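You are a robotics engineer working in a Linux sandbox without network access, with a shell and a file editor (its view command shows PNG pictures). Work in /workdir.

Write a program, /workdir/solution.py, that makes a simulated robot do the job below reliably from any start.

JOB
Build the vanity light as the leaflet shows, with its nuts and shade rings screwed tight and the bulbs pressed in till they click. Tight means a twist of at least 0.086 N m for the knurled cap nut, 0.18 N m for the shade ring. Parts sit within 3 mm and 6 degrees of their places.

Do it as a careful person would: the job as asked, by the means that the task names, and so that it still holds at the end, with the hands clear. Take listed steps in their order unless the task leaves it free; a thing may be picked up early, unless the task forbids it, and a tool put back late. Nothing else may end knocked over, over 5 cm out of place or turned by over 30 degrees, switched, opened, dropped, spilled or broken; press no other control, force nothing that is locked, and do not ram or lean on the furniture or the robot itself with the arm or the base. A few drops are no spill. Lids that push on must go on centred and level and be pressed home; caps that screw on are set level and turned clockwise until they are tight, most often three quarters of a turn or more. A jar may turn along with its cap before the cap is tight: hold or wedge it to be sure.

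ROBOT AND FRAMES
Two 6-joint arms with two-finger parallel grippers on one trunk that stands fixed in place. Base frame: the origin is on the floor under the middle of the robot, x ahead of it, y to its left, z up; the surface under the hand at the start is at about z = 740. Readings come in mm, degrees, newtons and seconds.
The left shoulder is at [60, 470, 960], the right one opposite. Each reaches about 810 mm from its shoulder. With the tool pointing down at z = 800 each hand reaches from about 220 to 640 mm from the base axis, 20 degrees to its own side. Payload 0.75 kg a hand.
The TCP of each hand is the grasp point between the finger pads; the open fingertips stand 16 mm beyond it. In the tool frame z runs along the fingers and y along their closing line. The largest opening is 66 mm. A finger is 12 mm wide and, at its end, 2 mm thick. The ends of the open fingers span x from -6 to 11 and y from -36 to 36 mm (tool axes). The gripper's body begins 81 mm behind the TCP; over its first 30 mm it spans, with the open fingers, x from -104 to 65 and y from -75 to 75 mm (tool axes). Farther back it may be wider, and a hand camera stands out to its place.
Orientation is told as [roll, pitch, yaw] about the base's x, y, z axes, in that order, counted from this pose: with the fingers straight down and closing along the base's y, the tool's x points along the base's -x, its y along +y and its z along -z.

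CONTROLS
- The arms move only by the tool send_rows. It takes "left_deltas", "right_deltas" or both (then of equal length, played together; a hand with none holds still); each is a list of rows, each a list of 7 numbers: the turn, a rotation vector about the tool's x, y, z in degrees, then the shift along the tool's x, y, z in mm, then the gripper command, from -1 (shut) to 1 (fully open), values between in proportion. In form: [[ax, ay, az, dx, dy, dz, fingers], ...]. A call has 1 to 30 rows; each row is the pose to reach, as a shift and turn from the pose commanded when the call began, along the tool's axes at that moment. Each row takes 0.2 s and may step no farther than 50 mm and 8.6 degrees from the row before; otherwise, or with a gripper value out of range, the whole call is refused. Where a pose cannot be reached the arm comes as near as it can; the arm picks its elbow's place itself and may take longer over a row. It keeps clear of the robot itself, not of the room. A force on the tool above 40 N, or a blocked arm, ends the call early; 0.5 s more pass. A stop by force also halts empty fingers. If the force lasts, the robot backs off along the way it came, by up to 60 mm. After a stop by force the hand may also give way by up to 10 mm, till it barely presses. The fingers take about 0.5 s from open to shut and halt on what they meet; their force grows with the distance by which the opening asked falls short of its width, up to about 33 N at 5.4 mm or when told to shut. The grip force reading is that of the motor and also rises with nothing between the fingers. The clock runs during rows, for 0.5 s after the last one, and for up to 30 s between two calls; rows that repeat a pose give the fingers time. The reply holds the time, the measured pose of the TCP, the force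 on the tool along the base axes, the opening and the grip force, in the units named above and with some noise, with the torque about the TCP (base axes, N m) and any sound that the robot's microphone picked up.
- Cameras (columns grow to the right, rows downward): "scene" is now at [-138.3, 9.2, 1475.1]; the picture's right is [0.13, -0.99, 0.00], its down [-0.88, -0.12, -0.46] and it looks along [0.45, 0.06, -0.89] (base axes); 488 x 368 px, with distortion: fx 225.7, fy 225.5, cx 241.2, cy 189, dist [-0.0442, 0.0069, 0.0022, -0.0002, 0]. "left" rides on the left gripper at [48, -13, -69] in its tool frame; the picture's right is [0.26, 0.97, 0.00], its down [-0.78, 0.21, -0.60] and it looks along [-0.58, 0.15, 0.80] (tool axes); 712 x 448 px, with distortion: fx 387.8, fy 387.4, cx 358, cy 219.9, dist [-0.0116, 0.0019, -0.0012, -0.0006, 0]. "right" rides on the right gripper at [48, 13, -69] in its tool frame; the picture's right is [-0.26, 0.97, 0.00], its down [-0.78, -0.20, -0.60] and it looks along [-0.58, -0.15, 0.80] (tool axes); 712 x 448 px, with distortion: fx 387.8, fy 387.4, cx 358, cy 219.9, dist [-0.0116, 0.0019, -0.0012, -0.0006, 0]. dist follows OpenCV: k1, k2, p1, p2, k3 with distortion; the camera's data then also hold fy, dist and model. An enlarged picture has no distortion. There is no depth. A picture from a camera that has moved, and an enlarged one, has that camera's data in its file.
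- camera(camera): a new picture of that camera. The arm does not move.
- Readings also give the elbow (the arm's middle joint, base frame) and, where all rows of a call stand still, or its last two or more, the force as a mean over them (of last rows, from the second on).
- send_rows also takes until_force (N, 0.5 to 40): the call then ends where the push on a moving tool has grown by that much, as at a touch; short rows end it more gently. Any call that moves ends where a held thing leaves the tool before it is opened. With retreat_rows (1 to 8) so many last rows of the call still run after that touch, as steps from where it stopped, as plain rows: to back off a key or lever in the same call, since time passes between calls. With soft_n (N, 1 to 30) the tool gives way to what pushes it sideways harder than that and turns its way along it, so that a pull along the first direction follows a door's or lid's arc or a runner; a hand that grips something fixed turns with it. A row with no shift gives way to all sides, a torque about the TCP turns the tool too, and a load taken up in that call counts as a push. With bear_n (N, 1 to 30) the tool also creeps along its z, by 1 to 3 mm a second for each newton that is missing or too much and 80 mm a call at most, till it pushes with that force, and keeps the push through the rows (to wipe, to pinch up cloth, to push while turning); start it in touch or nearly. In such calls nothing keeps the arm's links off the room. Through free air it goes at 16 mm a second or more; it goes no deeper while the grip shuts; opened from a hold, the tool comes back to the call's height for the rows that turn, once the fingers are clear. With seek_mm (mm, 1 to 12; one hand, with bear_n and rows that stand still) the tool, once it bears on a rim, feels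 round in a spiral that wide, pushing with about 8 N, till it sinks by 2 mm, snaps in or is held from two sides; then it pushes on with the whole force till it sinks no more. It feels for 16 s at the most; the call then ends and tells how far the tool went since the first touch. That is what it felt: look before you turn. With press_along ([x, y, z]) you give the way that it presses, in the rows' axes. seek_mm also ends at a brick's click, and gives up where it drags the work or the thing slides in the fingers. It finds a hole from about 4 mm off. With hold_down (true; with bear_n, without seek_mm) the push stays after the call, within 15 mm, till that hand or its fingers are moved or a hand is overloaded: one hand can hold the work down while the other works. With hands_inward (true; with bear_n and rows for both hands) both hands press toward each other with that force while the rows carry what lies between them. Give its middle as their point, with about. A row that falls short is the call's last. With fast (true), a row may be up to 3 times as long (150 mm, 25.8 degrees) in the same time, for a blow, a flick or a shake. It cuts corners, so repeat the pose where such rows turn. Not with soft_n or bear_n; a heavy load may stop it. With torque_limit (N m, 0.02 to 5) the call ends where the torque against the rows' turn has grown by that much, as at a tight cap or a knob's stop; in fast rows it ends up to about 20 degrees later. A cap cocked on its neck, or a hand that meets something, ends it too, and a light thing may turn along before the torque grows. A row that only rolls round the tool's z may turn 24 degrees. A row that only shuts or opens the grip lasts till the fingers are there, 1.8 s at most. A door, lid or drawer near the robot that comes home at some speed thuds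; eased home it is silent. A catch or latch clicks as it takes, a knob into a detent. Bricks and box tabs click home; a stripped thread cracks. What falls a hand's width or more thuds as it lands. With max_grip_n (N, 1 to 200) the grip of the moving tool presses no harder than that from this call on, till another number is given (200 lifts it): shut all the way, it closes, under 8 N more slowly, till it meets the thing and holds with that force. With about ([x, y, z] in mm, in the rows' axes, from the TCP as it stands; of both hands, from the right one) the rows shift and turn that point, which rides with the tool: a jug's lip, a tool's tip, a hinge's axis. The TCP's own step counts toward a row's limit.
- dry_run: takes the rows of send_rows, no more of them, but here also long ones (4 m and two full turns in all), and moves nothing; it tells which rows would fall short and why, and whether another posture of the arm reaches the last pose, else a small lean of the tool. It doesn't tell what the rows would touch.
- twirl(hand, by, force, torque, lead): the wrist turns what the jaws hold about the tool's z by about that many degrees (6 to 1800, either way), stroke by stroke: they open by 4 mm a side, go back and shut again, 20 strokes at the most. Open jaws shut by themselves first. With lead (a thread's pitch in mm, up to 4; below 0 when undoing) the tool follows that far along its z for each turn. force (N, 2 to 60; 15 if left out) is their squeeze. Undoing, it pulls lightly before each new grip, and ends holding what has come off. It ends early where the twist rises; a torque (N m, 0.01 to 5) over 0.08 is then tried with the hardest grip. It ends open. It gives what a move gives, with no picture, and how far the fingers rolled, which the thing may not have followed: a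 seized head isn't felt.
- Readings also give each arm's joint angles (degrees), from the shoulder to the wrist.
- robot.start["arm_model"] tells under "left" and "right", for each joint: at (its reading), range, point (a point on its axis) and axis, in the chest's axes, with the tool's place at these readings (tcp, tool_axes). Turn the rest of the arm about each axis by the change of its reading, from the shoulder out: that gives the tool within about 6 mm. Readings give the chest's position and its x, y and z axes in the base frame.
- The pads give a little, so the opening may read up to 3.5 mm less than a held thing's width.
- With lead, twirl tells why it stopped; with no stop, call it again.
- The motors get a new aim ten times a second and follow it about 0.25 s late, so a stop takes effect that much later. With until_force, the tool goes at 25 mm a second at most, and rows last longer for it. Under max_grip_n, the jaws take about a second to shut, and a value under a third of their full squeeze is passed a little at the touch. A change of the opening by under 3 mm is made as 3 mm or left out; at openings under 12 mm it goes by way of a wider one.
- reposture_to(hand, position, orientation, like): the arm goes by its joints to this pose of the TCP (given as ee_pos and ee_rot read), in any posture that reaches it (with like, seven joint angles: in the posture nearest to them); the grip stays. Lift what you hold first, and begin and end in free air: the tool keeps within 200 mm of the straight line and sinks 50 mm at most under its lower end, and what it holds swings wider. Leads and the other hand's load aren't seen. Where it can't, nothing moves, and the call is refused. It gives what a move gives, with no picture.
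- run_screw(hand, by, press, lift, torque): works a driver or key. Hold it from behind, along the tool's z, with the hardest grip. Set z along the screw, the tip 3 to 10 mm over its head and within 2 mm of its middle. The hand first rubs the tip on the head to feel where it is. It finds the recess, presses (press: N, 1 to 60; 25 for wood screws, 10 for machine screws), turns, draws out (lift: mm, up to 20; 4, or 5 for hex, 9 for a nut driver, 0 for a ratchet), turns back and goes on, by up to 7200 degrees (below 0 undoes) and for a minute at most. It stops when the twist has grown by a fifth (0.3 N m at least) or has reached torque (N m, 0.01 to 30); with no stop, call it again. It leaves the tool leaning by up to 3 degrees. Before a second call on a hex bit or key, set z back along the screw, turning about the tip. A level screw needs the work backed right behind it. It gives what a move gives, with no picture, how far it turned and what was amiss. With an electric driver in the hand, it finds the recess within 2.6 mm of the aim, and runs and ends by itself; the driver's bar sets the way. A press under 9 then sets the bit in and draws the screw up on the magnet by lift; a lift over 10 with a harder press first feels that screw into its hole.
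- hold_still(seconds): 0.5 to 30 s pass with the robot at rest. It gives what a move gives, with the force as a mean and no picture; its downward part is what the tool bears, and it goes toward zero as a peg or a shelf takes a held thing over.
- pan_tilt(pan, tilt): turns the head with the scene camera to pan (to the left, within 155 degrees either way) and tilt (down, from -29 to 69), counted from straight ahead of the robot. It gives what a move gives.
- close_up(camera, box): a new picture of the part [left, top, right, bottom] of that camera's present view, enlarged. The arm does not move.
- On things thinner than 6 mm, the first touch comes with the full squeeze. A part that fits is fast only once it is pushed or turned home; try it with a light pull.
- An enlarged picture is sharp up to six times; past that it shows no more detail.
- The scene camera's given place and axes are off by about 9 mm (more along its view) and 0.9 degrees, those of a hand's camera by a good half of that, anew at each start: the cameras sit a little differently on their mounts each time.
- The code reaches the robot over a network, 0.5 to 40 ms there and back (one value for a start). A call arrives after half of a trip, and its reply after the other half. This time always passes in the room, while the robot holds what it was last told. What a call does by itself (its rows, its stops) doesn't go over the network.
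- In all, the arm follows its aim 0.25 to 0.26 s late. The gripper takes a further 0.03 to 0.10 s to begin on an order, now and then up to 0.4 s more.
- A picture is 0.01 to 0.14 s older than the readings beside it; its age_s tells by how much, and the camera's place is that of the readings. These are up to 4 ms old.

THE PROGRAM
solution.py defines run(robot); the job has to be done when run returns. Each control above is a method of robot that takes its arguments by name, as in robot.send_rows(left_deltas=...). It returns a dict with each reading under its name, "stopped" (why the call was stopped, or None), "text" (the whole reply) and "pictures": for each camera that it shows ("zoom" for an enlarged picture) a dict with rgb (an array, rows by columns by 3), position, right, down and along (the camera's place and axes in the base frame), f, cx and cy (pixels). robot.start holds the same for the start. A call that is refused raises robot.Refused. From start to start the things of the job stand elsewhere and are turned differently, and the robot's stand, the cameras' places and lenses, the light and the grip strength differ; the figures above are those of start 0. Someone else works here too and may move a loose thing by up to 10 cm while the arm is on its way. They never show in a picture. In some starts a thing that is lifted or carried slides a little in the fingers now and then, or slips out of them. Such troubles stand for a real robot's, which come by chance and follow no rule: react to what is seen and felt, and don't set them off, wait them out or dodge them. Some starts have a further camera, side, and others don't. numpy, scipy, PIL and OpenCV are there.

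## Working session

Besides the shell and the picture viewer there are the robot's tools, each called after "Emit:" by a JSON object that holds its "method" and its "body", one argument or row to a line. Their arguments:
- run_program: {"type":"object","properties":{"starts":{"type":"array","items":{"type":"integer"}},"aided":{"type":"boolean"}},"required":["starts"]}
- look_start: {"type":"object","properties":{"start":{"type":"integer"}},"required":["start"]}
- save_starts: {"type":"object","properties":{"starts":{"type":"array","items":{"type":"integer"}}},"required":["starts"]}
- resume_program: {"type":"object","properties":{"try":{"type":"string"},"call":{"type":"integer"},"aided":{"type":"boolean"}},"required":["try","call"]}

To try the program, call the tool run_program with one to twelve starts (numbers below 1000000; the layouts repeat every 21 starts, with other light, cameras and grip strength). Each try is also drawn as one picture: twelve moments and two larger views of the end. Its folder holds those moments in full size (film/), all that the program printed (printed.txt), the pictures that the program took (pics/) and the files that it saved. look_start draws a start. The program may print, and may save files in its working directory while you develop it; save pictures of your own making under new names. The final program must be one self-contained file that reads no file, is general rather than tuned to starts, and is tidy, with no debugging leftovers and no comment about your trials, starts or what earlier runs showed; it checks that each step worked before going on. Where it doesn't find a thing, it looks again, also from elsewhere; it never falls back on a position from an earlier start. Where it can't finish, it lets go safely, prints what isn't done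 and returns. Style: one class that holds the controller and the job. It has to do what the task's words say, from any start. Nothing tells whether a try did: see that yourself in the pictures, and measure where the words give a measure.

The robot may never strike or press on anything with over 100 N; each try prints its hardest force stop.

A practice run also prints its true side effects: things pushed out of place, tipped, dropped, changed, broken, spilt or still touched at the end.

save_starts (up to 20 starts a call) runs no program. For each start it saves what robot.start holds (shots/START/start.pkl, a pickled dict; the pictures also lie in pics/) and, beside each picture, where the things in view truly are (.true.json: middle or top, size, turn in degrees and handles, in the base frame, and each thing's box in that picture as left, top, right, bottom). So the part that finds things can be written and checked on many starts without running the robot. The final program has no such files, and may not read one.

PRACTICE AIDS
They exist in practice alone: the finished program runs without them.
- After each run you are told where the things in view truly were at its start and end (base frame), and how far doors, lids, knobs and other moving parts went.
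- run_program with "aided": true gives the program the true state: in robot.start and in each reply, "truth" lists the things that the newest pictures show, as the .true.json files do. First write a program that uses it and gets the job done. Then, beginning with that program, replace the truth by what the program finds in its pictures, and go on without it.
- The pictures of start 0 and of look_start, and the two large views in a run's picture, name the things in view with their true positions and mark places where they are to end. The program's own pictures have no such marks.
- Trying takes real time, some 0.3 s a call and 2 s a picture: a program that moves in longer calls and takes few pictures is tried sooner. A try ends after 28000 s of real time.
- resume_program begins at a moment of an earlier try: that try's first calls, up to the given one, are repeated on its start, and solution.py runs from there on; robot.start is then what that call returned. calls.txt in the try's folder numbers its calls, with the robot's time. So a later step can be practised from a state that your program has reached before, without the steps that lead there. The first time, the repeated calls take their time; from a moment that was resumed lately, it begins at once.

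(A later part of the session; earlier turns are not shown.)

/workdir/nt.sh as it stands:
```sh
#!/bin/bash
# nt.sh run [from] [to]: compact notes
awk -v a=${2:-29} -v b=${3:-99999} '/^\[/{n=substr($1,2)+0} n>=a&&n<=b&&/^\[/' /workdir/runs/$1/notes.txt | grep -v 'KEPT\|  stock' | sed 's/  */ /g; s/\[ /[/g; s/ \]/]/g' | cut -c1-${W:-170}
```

Emit:
{"method": "run_program", "body": {
  "starts": [24,25,26,27,22,23],
  "aided": true
}}

```text
start 24: the program ran to its end; ended at 39 s after 35 calls; force stops 0; side effects: none; picture: runs/020_start24/film.png
truly, at the start (base frame, mm): lamp cover bar middle [355.0, 103.0, 760.0], turned -93.0 degrees; socket cup middle [351.0, -173.0, 758.0], turned 36.0 degrees; shade gasket middle [623.0, 305.0, 759.0], turned 90.0 degrees; frosted dish shade middle [420.0, 425.0, 766.0], turned 90.0 degrees; socket cup middle [344.0, -296.0, 758.0], turned -10.0 degrees; shade gasket middle [623.0, 225.0, 759.0], turned 90.0 degrees; frosted dish shade middle [579.0, 440.0, 766.0], turned -15.0 degrees; socket cup middle [470.0, -190.0, 758.0], turned 90.0 degrees; shade gasket middle [623.0, 145.0, 759.0], turned 90.0 degrees; frosted dish shade middle [595.0, -235.0, 766.0], turned 90.0 degrees; knurled cap nut middle [486.0, -249.0, 759.0], turned -134.0 degrees; knurled cap nut middle [412.0, -239.0, 759.0], turned 126.0 degrees; shade ring middle [586.0, -131.0, 759.0], turned 116.0 degrees; push-in bulb middle [447.0, 618.0, 759.0], turned -52.0 degrees; shade ring middle [673.0, -129.0, 759.0], turned -139.0 degrees; push-in bulb middle [634.0, 559.0, 768.0], turned 95.0 degrees
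truly, at the end (base frame, mm): lamp cover bar middle [355.0, 103.0, 760.0], turned -93.0 degrees; socket cup middle [351.0, -173.0, 758.0], turned 36.0 degrees; shade gasket middle [623.0, 305.0, 759.0], turned 90.0 degrees; frosted dish shade middle [420.0, 425.0, 766.0], turned 90.0 degrees; socket cup middle [344.0, -296.0, 758.0], turned -10.0 degrees; shade gasket middle [623.0, 225.0, 759.0], turned 90.0 degrees; frosted dish shade middle [579.0, 440.0, 766.0], turned -15.0 degrees; socket cup middle [470.0, -190.0, 758.0], turned 90.0 degrees; shade gasket middle [623.0, 145.0, 759.0], turned 90.0 degrees; frosted dish shade middle [595.0, -235.0, 766.0], turned 90.0 degrees; knurled cap nut middle [486.0, -249.0, 759.0], turned -134.0 degrees; knurled cap nut middle [412.0, -239.0, 759.0], turned 126.0 degrees; shade ring middle [586.0, -131.0, 759.0], turned 116.0 degrees; push-in bulb middle [447.0, 618.0, 759.0], turned -52.0 degrees; shade ring middle [673.0, -129.0, 759.0], turned -139.0 degrees; push-in bulb middle [634.0, 559.0, 768.0], turned 95.0 degrees
90, in call
    try: r=f(**k)
           ~^^^^^
           ~~~~~~~~~~~~^^
Refused: row 1 steps farther than a row can; nothing moved

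start 25: the program ran to its end; ended at 147 s after 127 calls; force stops 0; side effects: none; picture: runs/020_start25/film.png
truly, at the start (base frame, mm): lamp cover bar middle [327.0, 150.0, 760.0], turned -90.0 degrees; socket cup middle [366.0, -294.0, 758.0], turned -3.0 degrees; shade gasket middle [573.0, 355.0, 759.0], turned 90.0 degrees; frosted dish shade middle [356.0, 506.0, 766.0], turned 120.0 degrees; socket cup middle [294.0, -162.0, 758.0], turned 129.0 degrees; shade gasket middle [573.0, 275.0, 759.0], turned 90.0 degrees; frosted dish shade middle [540.0, 475.0, 766.0], turned 90.0 degrees; socket cup middle [420.0, -140.0, 758.0], turned 90.0 degrees; shade gasket middle [573.0, 195.0, 759.0], turned 90.0 degrees; frosted dish shade middle [602.0, -231.0, 766.0], turned -146.0 degrees; knurled cap nut middle [479.0, -206.0, 759.0], turned 109.0 degrees; knurled cap nut middle [637.0, -56.0, 749.0], turned -93.0 degrees; shade ring middle [536.0, 102.0, 759.0], turned -172.0 degrees; push-in bulb middle [416.0, 660.0, 759.0], turned 141.0 degrees; shade ring middle [570.0, 16.0, 759.0], turned 49.0 degrees; push-in bulb middle [549.0, 719.0, 759.0], turned 152.0 degrees
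truly, at the end (base frame, mm): lamp cover bar middle [327.0, 150.0, 760.0], turned -90.0 degrees; socket cup middle [366.0, -294.0, 758.0], turned -3.0 degrees; shade gasket middle [443.0, 290.0, 822.0], turned 64.0 degrees; frosted dish shade middle [356.0, 506.0, 766.0], turned 120.0 degrees; socket cup middle [294.0, -162.0, 758.0], turned 129.0 degrees; shade gasket middle [442.0, 149.0, 824.0], turned 52.0 degrees; frosted dish shade middle [540.0, 475.0, 766.0], turned 90.0 degrees; socket cup middle [420.0, -140.0, 758.0], turned 90.0 degrees; shade gasket middle [430.0, 28.0, 808.0], turned 44.0 degrees; frosted dish shade middle [602.0, -231.0, 766.0], turned -146.0 degrees; knurled cap nut middle [479.0, -206.0, 759.0], turned 109.0 degrees; knurled cap nut middle [637.0, -56.0, 749.0], turned -93.0 degrees; shade ring middle [536.0, 102.0, 759.0], turned -172.0 degrees; push-in bulb middle [416.0, 660.0, 759.0], turned 141.0 degrees; shade ring middle [570.0, 16.0, 759.0], turned 49.0 degrees; push-in bulb middle [549.0, 719.0, 759.0], turned 152.0 degrees

start 26: the program ran to its end; ended at 44 s after 83 calls; force stops 0; side effects: none; picture: runs/020_start26/film.png
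truly, at the start (base frame, mm): lamp cover bar middle [327.0, 50.0, 760.0], turned -90.0 degrees; socket cup middle [344.0, -206.0, 758.0], turned -76.0 degrees; shade gasket middle [573.0, 255.0, 759.0], turned 90.0 degrees; frosted dish shade middle [370.0, 375.0, 766.0], turned 90.0 degrees; socket cup middle [356.0, -387.0, 758.0], turned -162.0 degrees; shade gasket middle [573.0, 175.0, 759.0], turned 90.0 degrees; frosted dish shade middle [559.0, 383.0, 766.0], turned 161.0 degrees; socket cup middle [424.0, -265.0, 758.0], turned -113.0 degrees; shade gasket middle [573.0, 95.0, 759.0], turned 90.0 degrees; frosted dish shade middle [562.0, -307.0, 766.0], turned 28.0 degrees; knurled cap nut middle [420.0, -320.0, 759.0], turned 90.0 degrees; knurled cap nut middle [276.0, -386.0, 750.0], turned 142.0 degrees; shade ring middle [548.0, -157.0, 759.0], turned 80.0 degrees; push-in bulb middle [342.0, 574.0, 759.0], turned -162.0 degrees; shade ring middle [611.0, -47.0, 759.0], turned 128.0 degrees; push-in bulb middle [511.0, 544.0, 763.0], turned 27.0 degrees
truly, at the end (base frame, mm): lamp cover bar middle [327.0, 50.0, 760.0], turned -90.0 degrees; socket cup middle [344.0, -206.0, 758.0], turned -76.0 degrees; shade gasket middle [573.0, 255.0, 759.0], turned 90.0 degrees; frosted dish shade middle [370.0, 375.0, 766.0], turned 90.0 degrees; socket cup middle [356.0, -387.0, 758.0], turned -162.0 degrees; shade gasket middle [573.0, 175.0, 759.0], turned 90.0 degrees; frosted dish shade middle [559.0, 383.0, 766.0], turned 161.0 degrees; socket cup middle [424.0, -265.0, 758.0], turned -113.0 degrees; shade gasket middle [573.0, 95.0, 759.0], turned 90.0 degrees; frosted dish shade middle [562.0, -307.0, 766.0], turned 28.0 degrees; knurled cap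 nut middle [420.0, -320.0, 759.0], turned 90.0 degrees; knurled cap nut middle [276.0, -386.0, 750.0], turned 142.0 degrees; shade ring middle [548.0, -157.0, 759.0], turned 80.0 degrees; shade ring middle [611.0, -47.0, 759.0], turned 128.0 degrees; push-in bulb middle [511.0, 544.0, 763.0], turned 27.0 degrees; shade ring middle [621.0, -163.0, 759.0], turned -129.0 degrees
90, in call
    try: r=f(**k)
           ~^^^^^
           ~~~~~~~~~~~~^^
Refused: row 1 steps farther than a row can; nothing moved

start 27: the program ran to its end; ended at 123 s after 116 calls; force stops 0; side effects: none; picture: runs/020_start27/film.png
truly, at the start (base frame, mm): lamp cover bar middle [377.0, 200.0, 760.0], turned -90.0 degrees; socket cup middle [321.0, -96.0, 755.0], turned 14.0 degrees; shade gasket middle [623.0, 405.0, 759.0], turned 90.0 degrees; frosted dish shade middle [362.0, 670.0, 766.0], turned -92.0 degrees; socket cup middle [366.0, -192.0, 758.0], turned 62.0 degrees; shade gasket middle [623.0, 325.0, 759.0], turned 90.0 degrees; frosted dish shade middle [646.0, 535.0, 766.0], turned -116.0 degrees; socket cup middle [470.0, -90.0, 758.0], turned 90.0 degrees; shade gasket middle [623.0, 245.0, 759.0], turned 90.0 degrees; frosted dish shade middle [619.0, -150.0, 766.0], turned -155.0 degrees; knurled cap nut middle [494.0, -150.0, 759.0], turned -32.0 degrees; knurled cap nut middle [552.0, -268.0, 759.0], turned 173.0 degrees; shade ring middle [606.0, 150.0, 759.0], turned 79.0 degrees; push-in bulb middle [652.0, 668.0, 767.0], turned 106.0 degrees; shade ring middle [673.0, 71.0, 759.0], turned 57.0 degrees; push-in bulb middle [517.0, 725.0, 759.0], turned 25.0 degrees
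truly, at the end (base frame, mm): lamp cover bar middle [377.0, 200.0, 760.0], turned -90.0 degrees; socket cup middle [321.0, -96.0, 755.0], turned 14.0 degrees; shade gasket middle [494.0, 340.0, 822.0], turned 55.0 degrees; frosted dish shade middle [363.0, 670.0, 766.0], turned -92.0 degrees; socket cup middle [366.0, -192.0, 758.0], turned 61.0 degrees; shade gasket middle [495.0, 199.0, 823.0], turned 31.0 degrees; frosted dish shade middle [647.0, 535.0, 766.0], turned -116.0 degrees; socket cup middle [470.0, -90.0, 758.0], turned 90.0 degrees; shade gasket middle [624.0, 245.0, 759.0], turned 90.0 degrees; frosted dish shade middle [619.0, -150.0, 766.0], turned -155.0 degrees; knurled cap nut middle [494.0, -150.0, 759.0], turned -32.0 degrees; knurled cap nut middle [552.0, -268.0, 759.0], turned 173.0 degrees; shade ring middle [606.0, 150.0, 759.0], turned 79.0 degrees; push-in bulb middle [652.0, 668.0, 767.0], turned 110.0 degrees; shade ring middle [673.0, 71.0, 759.0], turned 57.0 degrees; push-in bulb middle [517.0, 725.0, 759.0], turned 25.0 degrees

start 22: the program ran to its end; ended at 62 s after 59 calls; force stops 0; side effects: none; picture: runs/020_start22/film.png
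truly, at the start (base frame, mm): lamp cover bar middle [317.0, 131.0, 760.0], turned 97.0 degrees; socket cup middle [277.0, -142.0, 756.0], turned 46.0 degrees; shade gasket middle [573.0, 355.0, 759.0], turned 90.0 degrees; frosted dish shade middle [370.0, 475.0, 766.0], turned 90.0 degrees; socket cup middle [335.0, -279.0, 758.0], turned -61.0 degrees; shade gasket middle [573.0, 275.0, 759.0], turned 90.0 degrees; frosted dish shade middle [540.0, 475.0, 766.0], turned 90.0 degrees; socket cup middle [442.0, -138.0, 758.0], turned 3.0 degrees; shade gasket middle [573.0, 195.0, 759.0], turned 90.0 degrees; frosted dish shade middle [563.0, -179.0, 766.0], turned 90.0 degrees; knurled cap nut middle [438.0, -202.0, 759.0], turned -164.0 degrees; knurled cap nut middle [376.0, -393.0, 750.0], turned 64.0 degrees; shade ring middle [588.0, 87.0, 759.0], turned -100.0 degrees; push-in bulb middle [449.0, 687.0, 759.0], turned -31.0 degrees; shade ring middle [573.0, 25.0, 759.0], turned 90.0 degrees; push-in bulb middle [565.0, 744.0, 759.0], turned 90.0 degrees
truly, at the end (base frame, mm): lamp cover bar middle [317.0, 131.0, 760.0], turned 97.0 degrees; socket cup middle [277.0, -142.0, 756.0], turned 46.0 degrees; shade gasket middle [579.0, 352.0, 761.0], turned 80.0 degrees; frosted dish shade middle [370.0, 475.0, 766.0], turned 90.0 degrees; socket cup middle [335.0, -279.0, 758.0], turned -61.0 degrees; shade gasket middle [573.0, 275.0, 759.0], turned 96.0 degrees; frosted dish shade middle [540.0, 475.0, 766.0], turned 90.0 degrees; socket cup middle [442.0, -138.0, 758.0], turned 3.0 degrees; shade gasket middle [573.0, 195.0, 759.0], turned 90.0 degrees; frosted dish shade middle [563.0, -179.0, 766.0], turned 90.0 degrees; knurled cap nut middle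 [438.0, -202.0, 759.0], turned -164.0 degrees; knurled cap nut middle [376.0, -393.0, 750.0], turned 64.0 degrees; shade ring middle [588.0, 87.0, 759.0], turned -100.0 degrees; push-in bulb middle [449.0, 687.0, 759.0], turned -31.0 degrees; shade ring middle [573.0, 25.0, 759.0], turned 90.0 degrees; push-in bulb middle [565.0, 744.0, 759.0], turned 90.0 degrees

start 23: the program ran to its end; ended at 118 s after 105 calls; force stops 0; side effects: none; picture: runs/020_start23/film.png
truly, at the start (base frame, mm): lamp cover bar middle [327.0, 200.0, 760.0], turned -90.0 degrees; socket cup middle [303.0, -111.0, 758.0], turned -87.0 degrees; shade gasket middle [573.0, 405.0, 759.0], turned 90.0 degrees; frosted dish shade middle [333.0, 561.0, 766.0], turned 20.0 degrees; socket cup middle [339.0, -220.0, 758.0], turned -110.0 degrees; shade gasket middle [573.0, 325.0, 759.0], turned 90.0 degrees; frosted dish shade middle [523.0, 530.0, 766.0], turned -95.0 degrees; socket cup middle [440.0, -105.0, 758.0], turned -63.0 degrees; shade gasket middle [573.0, 245.0, 759.0], turned 90.0 degrees; frosted dish shade middle [602.0, -143.0, 766.0], turned -45.0 degrees; knurled cap nut middle [420.0, -170.0, 759.0], turned 90.0 degrees; knurled cap nut middle [383.0, -161.0, 759.0], turned 90.0 degrees; shade ring middle [622.0, 148.0, 759.0], turned -177.0 degrees; push-in bulb middle [333.0, 770.0, 759.0], turned 140.0 degrees; shade ring middle [557.0, 87.0, 759.0], turned 174.0 degrees; push-in bulb middle [585.0, 729.0, 759.0], turned -58.0 degrees
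truly, at the end (base frame, mm): lamp cover bar middle [324.0, 200.0, 760.0], turned -90.0 degrees; socket cup middle [302.0, -111.0, 758.0], turned -86.0 degrees; shade gasket middle [568.0, 393.0, 760.0], turned 80.0 degrees; frosted dish shade middle [328.0, 561.0, 766.0], turned 20.0 degrees; socket cup middle [339.0, -220.0, 758.0], turned -109.0 degrees; shade gasket middle [440.0, 201.0, 785.0], turned 29.0 degrees; frosted dish shade middle [518.0, 531.0, 766.0], turned -94.0 degrees; socket cup middle [439.0, -104.0, 758.0], turned -62.0 degrees; shade gasket middle [441.0, 61.0, 785.0], turned 77.0 degrees; frosted dish shade middle [601.0, -141.0, 766.0], turned -45.0 degrees; shade ring middle [620.0, 150.0, 759.0], turned -177.0 degrees; push-in bulb middle [333.0, 770.0, 759.0], turned 140.0 degrees; shade ring middle [555.0, 89.0, 759.0], turned 175.0 degrees; push-in bulb middle [585.0, 729.0, 759.0], turned -58.0 degrees; shade ring middle [548.0, -1.0, 759.0], turned -34.0 degrees; push-in bulb middle [725.0, 504.0, 759.0], turned -155.0 degrees
```

```bash
cd /workdir; for s in 24 26; do grep -v stock runs/020_start$s/notes.txt | cut -c1-200 | grep -v '^ \|Traceback' | tail -12; done; for s in 22 25 27 23; do echo == $s; W=125 ./nt.sh 020_start$s 30 | grep -v 'settle\|hidden\|calib\|mount\| part \|hover\|seen\|carried' | cut -d' ' -f3- | sed 's/stopped in row.*held thing left.*/LEFT/; s/\.0,/,/g; s/tips \[[0-9.]* [0-9.]* /z[/'; done
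```

```text
[30 9.0]     fixture hidden
[30 9.0] cpu 24.054355097
[30 9.0] TRIAL A
[32 37.7]     UNSURE [-0.04  3.23 -6.75 -0.23  3.58  0.15]
[33 37.7]     fixture hidden
[33 37.7]     part 0.84 0.84 n171 [-1.02  1.57  2.64] axis [-0.    0.01  1.  ] z 759.4
[34 39.2]    > send_rows left hand out of reach, approached as far as the arm can: row 3 (row 3: joint 2 at its end (1 is at the shoulder); short by 7.0 mm and 0.0 degrees)
[34 39.2]     settle [ 51.13 -29.77 -22.51   1.25   2.22  -0.16]
[34 39.2] REFUSED send_rows row 1 steps farther than a row can; nothing moved
Refused: row 1 steps farther than a row can; nothing moved

[34 39.2] real seconds 229
[30 10.2]     fixture hidden
[30 10.2]     fixture hidden
[30 10.2] cpu 27.464484970999997
[30 10.2] TRIAL C
[33 42.9]     fixture hidden
[33 42.9]     part 0.79 0.79 n162 [5.16 7.31 5.44] axis [-0.    0.01  1.  ] z 762.6
[34 44.2]    > send_rows left hand out of reach, approached as far as the arm can: row 3 (row 3: joint 2 at its end (1 is at the shoulder); short by 6.0 mm and 0.0 degrees)
[34 44.2]     settle [ 38.34 -31.31 -17.45   1.03   1.59   0.39]
[34 44.2] REFUSED send_rows row 1 steps farther than a row can; nothing moved
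Refused: row 1 steps farther than a row can; nothing moved

[34 44.2] real seconds 279
== 22
cpu 22.45884657
TRIAL A
UNSURE [-0.03 0.81 -2.97 -0.24 1.22 0.12]
HITCH the gasket is not where it was
TRIAL A
UNSURE [-0.06 1.07 -1.85 0.07 1.77 -0.12]
down z[752.1] gap 63.0 F 0.0 [573, 275, 759.0] t 0
shut z[751.3] gap 49.7 F 17.9 [573, 275, 760.0] t 2
lift 9 z[752.3] gap 49.7 F 17.5 [572, 275, 761.0] t 5
STOPPED send_rows LEFT
lift 24 z[775.4] gap 47.5 F 0.1 [573, 275, 759.0] t 0
HITCH LOST
TRIAL A
UNSURE [-0.19 1.08 -0.13 0.34 0.55 -0.43]
down z[752.4] gap 60.5 F 0.0 [573, 355, 759.0] t 0
shut z[751.8] gap 50.0 F 18.6 [573, 355, 759.0] t 1
STOPPED send_rows LEFT
lift 9 z[758.] gap 49.7 F 13.9 [573, 356, 760.0] t 3
STOPPED send_rows LEFT
lift 24 z[787.4] gap 47.9 F 0.1 [579, 352, 761.0] t 21
HITCH LOST
real seconds 287
== 25
cpu 23.343261712999997
TRIAL B
UNSURE [-0.12 2.81 -5.32 0.07 2.48 -0.02]
> send_rows left hand out of reach, approached as far as the arm can: row 1 (row 1: joint 2 at its end (1 is at the
UNSURE [-0. -0. 0. -0. -0. 0.]
UNSURE [-0.08 5.53 -11.9 -0.15 6.82 -0.21]
down z[750.6] gap 63.0 F 0.1 [573, 195, 759.0] t 0
shut z[752.8] gap 48.4 F 29.3 [574, 196, 762.0] t 2
lift 9 z[756.2] gap 38.5 F 23.7 [573, 195, 765.0] t 0
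lift 24 z[756.3] gap 37.6 F 27.6 [572, 196, 765.0] t 0
eased z[760.1] gap 38.3 F 2.7 [574, 201, 767.0] t 3
eased2 z[760.3] gap 38.4 F 3.1 [574, 201, 767.0] t 3
UNSURE [-0.02 6.5 -13.47 -0.3 7.55 -0.03]
over z[857.9] gap 38.1 F 2.3 [426, 15, 865.0] t 2
load 0.66 n256 [-6.05 0.04 -0.85 -1.68 -3.87 1.24] at [-6.77 0.04 10.35] gap 38.1
UNSURE [-0.09 2.51 -4.74 0.05 2.6 0.17]
UNSURE [0.13 40.66 -86.45 -0.52 43.69 -2.1]
UNSURE [-0.11 0.52 -0.9 0.18 0.74 0.15]
UNSURE [-0.06 38.92 -82.95 -0.48 42.11 -2.36]
at [-16.18 -124.3 71.31] [-3.6, 4.5, 2.3]
low z[816.3] gap 38.1 F 1.8 [428, 25, 825.0] t 41
at [-12.86 -123. 55.23] [2, -2.7, -0.7]
low z[800.2] gap 42.3 F 0.9 [432, 25, 812.0] t 82
open z[796.4] gap 60.3 F 0.1 [429, 29, 808.0] t 92
UNSURE [0.02 -0.13 -0.15 -0.22 0.18 -0.09]
END z[848.3] gap 60.3 F 0.1 [430, 28, 808.0] t 90
TRIAL B
UNSURE [-0.1 -0.54 0.92 -0.06 -0.36 -0.25]
down z[752.9] gap 63.3 F 0.1 [573, 275, 759.0] t 0
shut z[751.1] gap 49.6 F 29.2 [573, 275, 760.0] t 2
lift 9 z[752.9] gap 49.6 F 29.2 [571, 275, 761.0] t 3
lift 24 z[760.7] gap 49.6 F 28.4 [573, 275, 769.0] t 23
eased z[778.3] gap 40.3 F 1.9 [577, 273, 783.0] t 20
eased2 z[778.7] gap 40.3 F 2.1 [576, 273, 784.0] t 20
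laid z[809.1] gap 60.4 F 0.1 [425, 423, 751.0] t 0
FROM MAT
down z[749.8] gap 60.4 F 0.1 [425, 423, 751.0] t 0
shut z[749.7] gap 24.2 F 29.5 [427, 422, 752.0] t 2
lift 9 z[757.5] gap 24.2 F 29.1 [425, 423, 760.0] t 2
lift 24 z[773.6] gap 24.2 F 29.3 [427, 422, 776.0] t 3
eased z[773.8] gap 30.6 F 6.7 [427, 422, 776.0] t 3
eased2 z[774.4] gap 35.6 F 3.0 [427, 422, 777.0] t 2
over z[861.] gap 36.2 F 2.9 [443, 147, 862.0] t 2
load 0.64 n236 [-1.65 0.06 0.29 1.4 -1.6 -0.74] at [2.16 0.06 16.41] gap 36.2
at [-0.65 0.59 76.8] [0.8, -1.1, 5.7]
low z[826.4] gap 36.6 F 3.3 [443, 150, 831.0] t 0
at [-0.98 -0.49 64.73] [-2.2, 1.3, 1.5]
low z[814.3] gap 34.9 F 3.5 [442, 149, 833.0] t 9
open z[814.2] gap 60.1 F 0.1 [442, 149, 824.0] t 25
END z[874.8] gap 60.1 F 0.1 [442, 149, 824.0] t 27
TRIAL B
down z[752.4] gap 63.1 F 0.1 [573, 355, 759.0] t 0
shut z[751.8] gap 49.8 F 28.9 [573, 355, 760.0] t 2
lift 9 z[753.3] gap 49.8 F 29.1 [572, 356, 761.0] t 5
lift 24 z[777.6] gap 28.7 F 14.9 [574, 354, 779.0] t 28
eased z[778.1] gap 31.8 F 5.6 [575, 354, 779.0] t 28
eased2 z[779.] gap 35.4 F 3.7 [575, 354, 780.0] t 27
laid z[811.1] gap 59.7 F 0.0 [425, 423, 751.0] t 0
FROM MAT
down z[749.2] gap 62.7 F 0.0 [425, 423, 751.0] t 0
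shut z[749.4] gap 24.0 F 28.1 [425, 422, 752.0] t 0
lift 9 z[756.6] gap 24.0 F 27.8 [423, 423, 759.0] t 0
lift 24 z[772.9] gap 24.0 F 28.7 [425, 422, 775.0] t 1
eased z[773.9] gap 32.4 F 5.1 [426, 422, 776.0] t 1
eased2 z[774.3] gap 35.5 F 3.7 [427, 422, 777.0] t 1
over z[862.2] gap 35.7 F 3.3 [444, 292, 864.0] t 0
load 0.65 n241 [0.35 0.05 -0. -0.74 -2.04 1.7] at [4.68 0.05 16.03] gap 35.7
at [0.62 140.53 76.98] [-2.1, 1.3, 7.2]
low z[825.9] gap 36.0 F 3.1 [444, 291, 831.0] t 1
at [0.63 140.24 66.93] [2.1, -0.7, 4.6]
low z[815.9] gap 36.3 F 2.0 [444, 291, 831.0] t 1
open z[816.] gap 60.1 F 0.0 [443, 291, 824.0] t 19
END z[876.7] gap 60.1 F 0.0 [443, 290, 822.0] t 19
real seconds 476
== 27
cpu 26.700412084
TRIAL D
> send_rows left hand out of reach, approached as far as the arm can: row 3 (row 3: joint 2 at its end (1 is at the
UNSURE [0.02 27.5 -56.23 -0.16 28.47 -1.36]
> send_rows left hand out of reach, approached as far as the arm can: row 1 (row 1: joint 2 at its end (1 is at the
UNSURE [-0. 0. -0. 0. -0. 0.]
down z[752.3] gap 63.1 F 0.1 [623, 245, 759.0] t 0
shut z[751.8] gap 46.1 F 0.0 [623, 245, 759.0] t 0
lift 9 z[760.4] gap 46.1 F 0.1 [623, 245, 759.0] t 0
lift 24 z[773.6] gap 46.1 F 0.0 [623, 245, 759.0] t 0
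HITCH LOST
TRIAL D
UNSURE [0.03 -0.34 0.41 -0.02 -0.09 0.14]
UNSURE [0.14 2.24 -5.04 -0.06 1.68 -0.87]
UNSURE [-0. -0.7 1.11 -0.04 -1.28 0.37]
down z[748.8] gap 63.1 F 0.0 [623, 325, 759.0] t 0
shut z[749.] gap 50.0 F 17.2 [623, 326, 759.0] t 0
STOPPED send_rows LEFT
lift 9 z[774.7] gap 44.4 F 0.2 [626, 324, 773.0] t 26
lift 24 z[793.2] gap 44.4 F 0.4 [614, 329, 792.0] t 24
UNSURE [0.17 1.54 0.22 1.28 0.07 -0.79]
laid z[809.2] gap 59.7 F 0.0 [380, 550, 751.0] t 0
FROM MAT
down z[750.] gap 62.7 F 0.2 [380, 550, 751.0] t 0
shut z[750.] gap 46.1 F 1.0 [380, 550, 751.0] t 0
lift 9 z[758.1] gap 45.9 F 0.2 [379, 550, 759.0] t 0
lift 24 z[773.3] gap 45.9 F 0.9 [379, 550, 774.0] t 0
over z[862.3] gap 45.9 F 0.3 [494, 200, 864.0] t 0
load 0.64 n248 [0.55 0.13 1.36 0.37 -5.43 -1.32] at [2.04 0.13 17.7] gap 45.9
at [2.05 -1.29 76.8] [-6.1, 4.2, 1.5]
low z[827.8] gap 47.4 F 5.8 [496, 198, 828.0] t 7
at [1.2 -0.9 70.4] [7.9, -4.5, 13.6]
low z[821.4] gap 49.0 F 12.0 [495, 199, 823.0] t 31
open z[814.3] gap 59.8 F 0.0 [495, 199, 823.0] t 31
END z[873.8] gap 59.8 F 0.1 [495, 199, 823.0] t 31
TRIAL D
down z[752.3] gap 62.9 F 0.0 [624, 405, 759.0] t 0
shut z[751.3] gap 49.5 F 14.0 [624, 405, 760.0] t 3
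STOPPED send_rows LEFT
lift 9 z[757.5] gap 44.9 F 0.9 [624, 404, 764.0] t 1
lift 24 z[789.2] gap 44.9 F 0.1 [630, 404, 795.0] t 2
UNSURE [-0.04 1.41 0.19 0.6 -0.07 -0.43]
laid z[810.8] gap 60.0 F 0.1 [395, 545, 751.0] t 0
FROM MAT
down z[750.] gap 62.7 F 0.0 [395, 545, 751.0] t 0
shut z[750.] gap 46.6 F 1.9 [395, 545, 751.0] t 0
lift 9 z[758.] gap 46.1 F 0.7 [394, 544, 759.0] t 0
lift 24 z[772.9] gap 46.1 F 0.3 [395, 544, 774.0] t 0
over z[863.4] gap 46.1 F 0.5 [492, 339, 864.0] t 0
load 0.64 n248 [-0.22 0.3 1.79 2.46 -6.67 0.5] at [3.45 0.3 18.21] gap 46.1
at [0.56 140.28 74.37] [-5.5, 1.3, 0.9]
low z[825.6] gap 49.6 F 16.8 [495, 339, 826.0] t 5
at [0.01 140.46 69.19] [-0.9, 0.3, 8.1]
low z[820.5] gap 50.0 F 16.7 [494, 340, 822.0] t 20
open z[814.6] gap 59.8 F 0.1 [494, 340, 822.0] t 20
END z[872.1] gap 59.8 F 0.1 [494, 340, 822.0] t 20
real seconds 479
== 23
cpu 25.479772746000002
TRIAL B
down z[749.1] gap 63.1 F 0.1 [573, 245, 759.0] t 0
shut z[749.2] gap 47.3 F 32.2 [574, 244, 763.0] t 9
lift 9 z[752.3] gap 41.7 F 32.3 [574, 245, 764.0] t 4
lift 24 z[753.8] gap 40.7 F 28.7 [573, 245, 766.0] t 4
eased z[774.4] gap 40.3 F 1.2 [576, 242, 787.0] t 7
eased2 z[775.5] gap 40.4 F 1.4 [576, 242, 788.0] t 7
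over z[851.6] gap 40.4 F 2.2 [415, 92, 864.0] t 6
load 0.70 n255 [-1.85 -0.97 -3.39 3.98 -1.64 3.29] at [3.45 -0.97 4.46] gap 40.4
at [-0.84 -140.28 77.34] [3.3, -2.9, 3.8]
low z[815.] gap 44.7 F 15.2 [443, 60, 828.0] t 6
at [-0.63 -139.08 64.15] [1.4, -4.3, 3.4]
low z[801.9] gap 47.8 F 3.2 [444, 61, 815.0] t 6
open z[800.4] gap 59.8 F 0.1 [443, 61, 785.0] t 0
END z[855.7] gap 59.8 F 0.1 [443, 61, 785.0] t 0
TRIAL B
down z[749.8] gap 62.8 F 0.1 [573, 325, 759.0] t 0
shut z[749.5] gap 48.5 F 31.8 [573, 326, 762.0] t 7
lift 9 z[754.1] gap 41.0 F 30.9 [574, 325, 767.0] t 10
lift 24 z[755.8] gap 39.5 F 32.2 [577, 325, 781.0] t 32
eased z[773.8] gap 38.2 F 0.7 [581, 322, 796.0] t 29
eased2 z[774.9] gap 38.2 F 1.1 [581, 322, 797.0] t 29
laid z[808.9] gap 60.1 F 0.0 [416, 477, 751.0] t 0
FROM MAT
down z[749.4] gap 63.1 F 0.1 [416, 477, 751.0] t 0
shut z[749.4] gap 24.2 F 31.9 [418, 479, 751.0] t 1
lift 9 z[756.7] gap 24.2 F 32.7 [416, 479, 759.0] t 1
lift 24 z[773.4] gap 24.2 F 32.1 [420, 479, 775.0] t 1
eased z[774.5] gap 32.8 F 5.0 [421, 479, 776.0] t 1
eased2 z[775.] gap 35.6 F 3.2 [421, 479, 777.0] t 1
over z[864.1] gap 35.9 F 3.7 [444, 195, 866.0] t 2
load 0.68 n223 [-3.19 0.25 2.21 -2.46 -7.4 -0.21] at [0.22 0.25 17.93] gap 35.9
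at [0.1 0.57 76.34] [2.6, -1.9, 4.8]
low z[828.] gap 36.1 F 2.9 [442, 201, 831.0] t 2
at [0.72 -0.12 69.21] [1.5, -1.5, 5.9]
low z[820.9] gap 36.1 F 3.3 [442, 201, 831.0] t 0
open z[817.4] gap 60.2 F 0.2 [441, 201, 823.0] t 18
END z[877.] gap 60.2 F 0.1 [440, 201, 785.0] t 0
TRIAL B
down z[752.9] gap 63.2 F 0.0 [569, 407, 759.0] t 0
shut z[752.3] gap 49.4 F 32.2 [569, 406, 759.0] t 2
lift 9 z[755.1] gap 49.3 F 31.9 [568, 406, 762.0] t 6
STOPPED send_rows LEFT
lift 24 z[779.] gap 0.0 F 25.0 [568, 392, 760.0] t 23
eased z[779.] gap 0.0 F 25.1 [568, 393, 760.0] t 23
eased2 z[778.8] gap 0.0 F 25.3 [568, 393, 760.0] t 23
HITCH LOST
real seconds 436
```

```bash
cd /workdir && wc -l src/*.py && ls
```

```text
   111 src/arms.py
   261 src/job.py
   145 src/look.py
   179 src/plan.py
   202 src/survey.py
   160 src/things.py
   372 src/vision.py
   368 src/work.py
  1798 total
G.pkl
__pycache__
alltruth.pkl
an1.py
an10.py
an11.py
an12.py
an13.py
an14.py
an15.py
an15b.py
an16.py
an17.py
an18.py
an19.py
an2.py
an20.py
an21.py
an22.py
an23.py
an24.py
an25.py
an26.py
an3.py
an30.py
an31.py
an32.py
an33.py
an4.py
an40.py
an41.py
an42.py
an5.py
an50.py
an51.py
an6.py
an7.py
an8.py
an9.py
build.py
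d1.py
dev.py
e9.py
exp1.py
exp2.py
exp3.py
exp4.py
exp5.py
exp6.py
exp7.py
exp8.py
far.py
fingers.pkl
fric.pkl
g1.py
g2.py
g3.py
g5.py
harness.py
kin.py
lf.py
lf2.py
lg.py
lib.py
m1.png
m2.png
m3.png
mock.py
models.py
mont.py
nt.sh
old
p1.py
pics
pl1.py
pl2.py
poses.pkl
poses2.pkl
rp.py
runs
shots
solution.py
src
start0
sub.py
sv.py
sv2.py
sv3.py
sv4.py
sv5.py
sv6.py
sv7.py
t1.py
t2.py
t3.py
tr.py
truths.py
```

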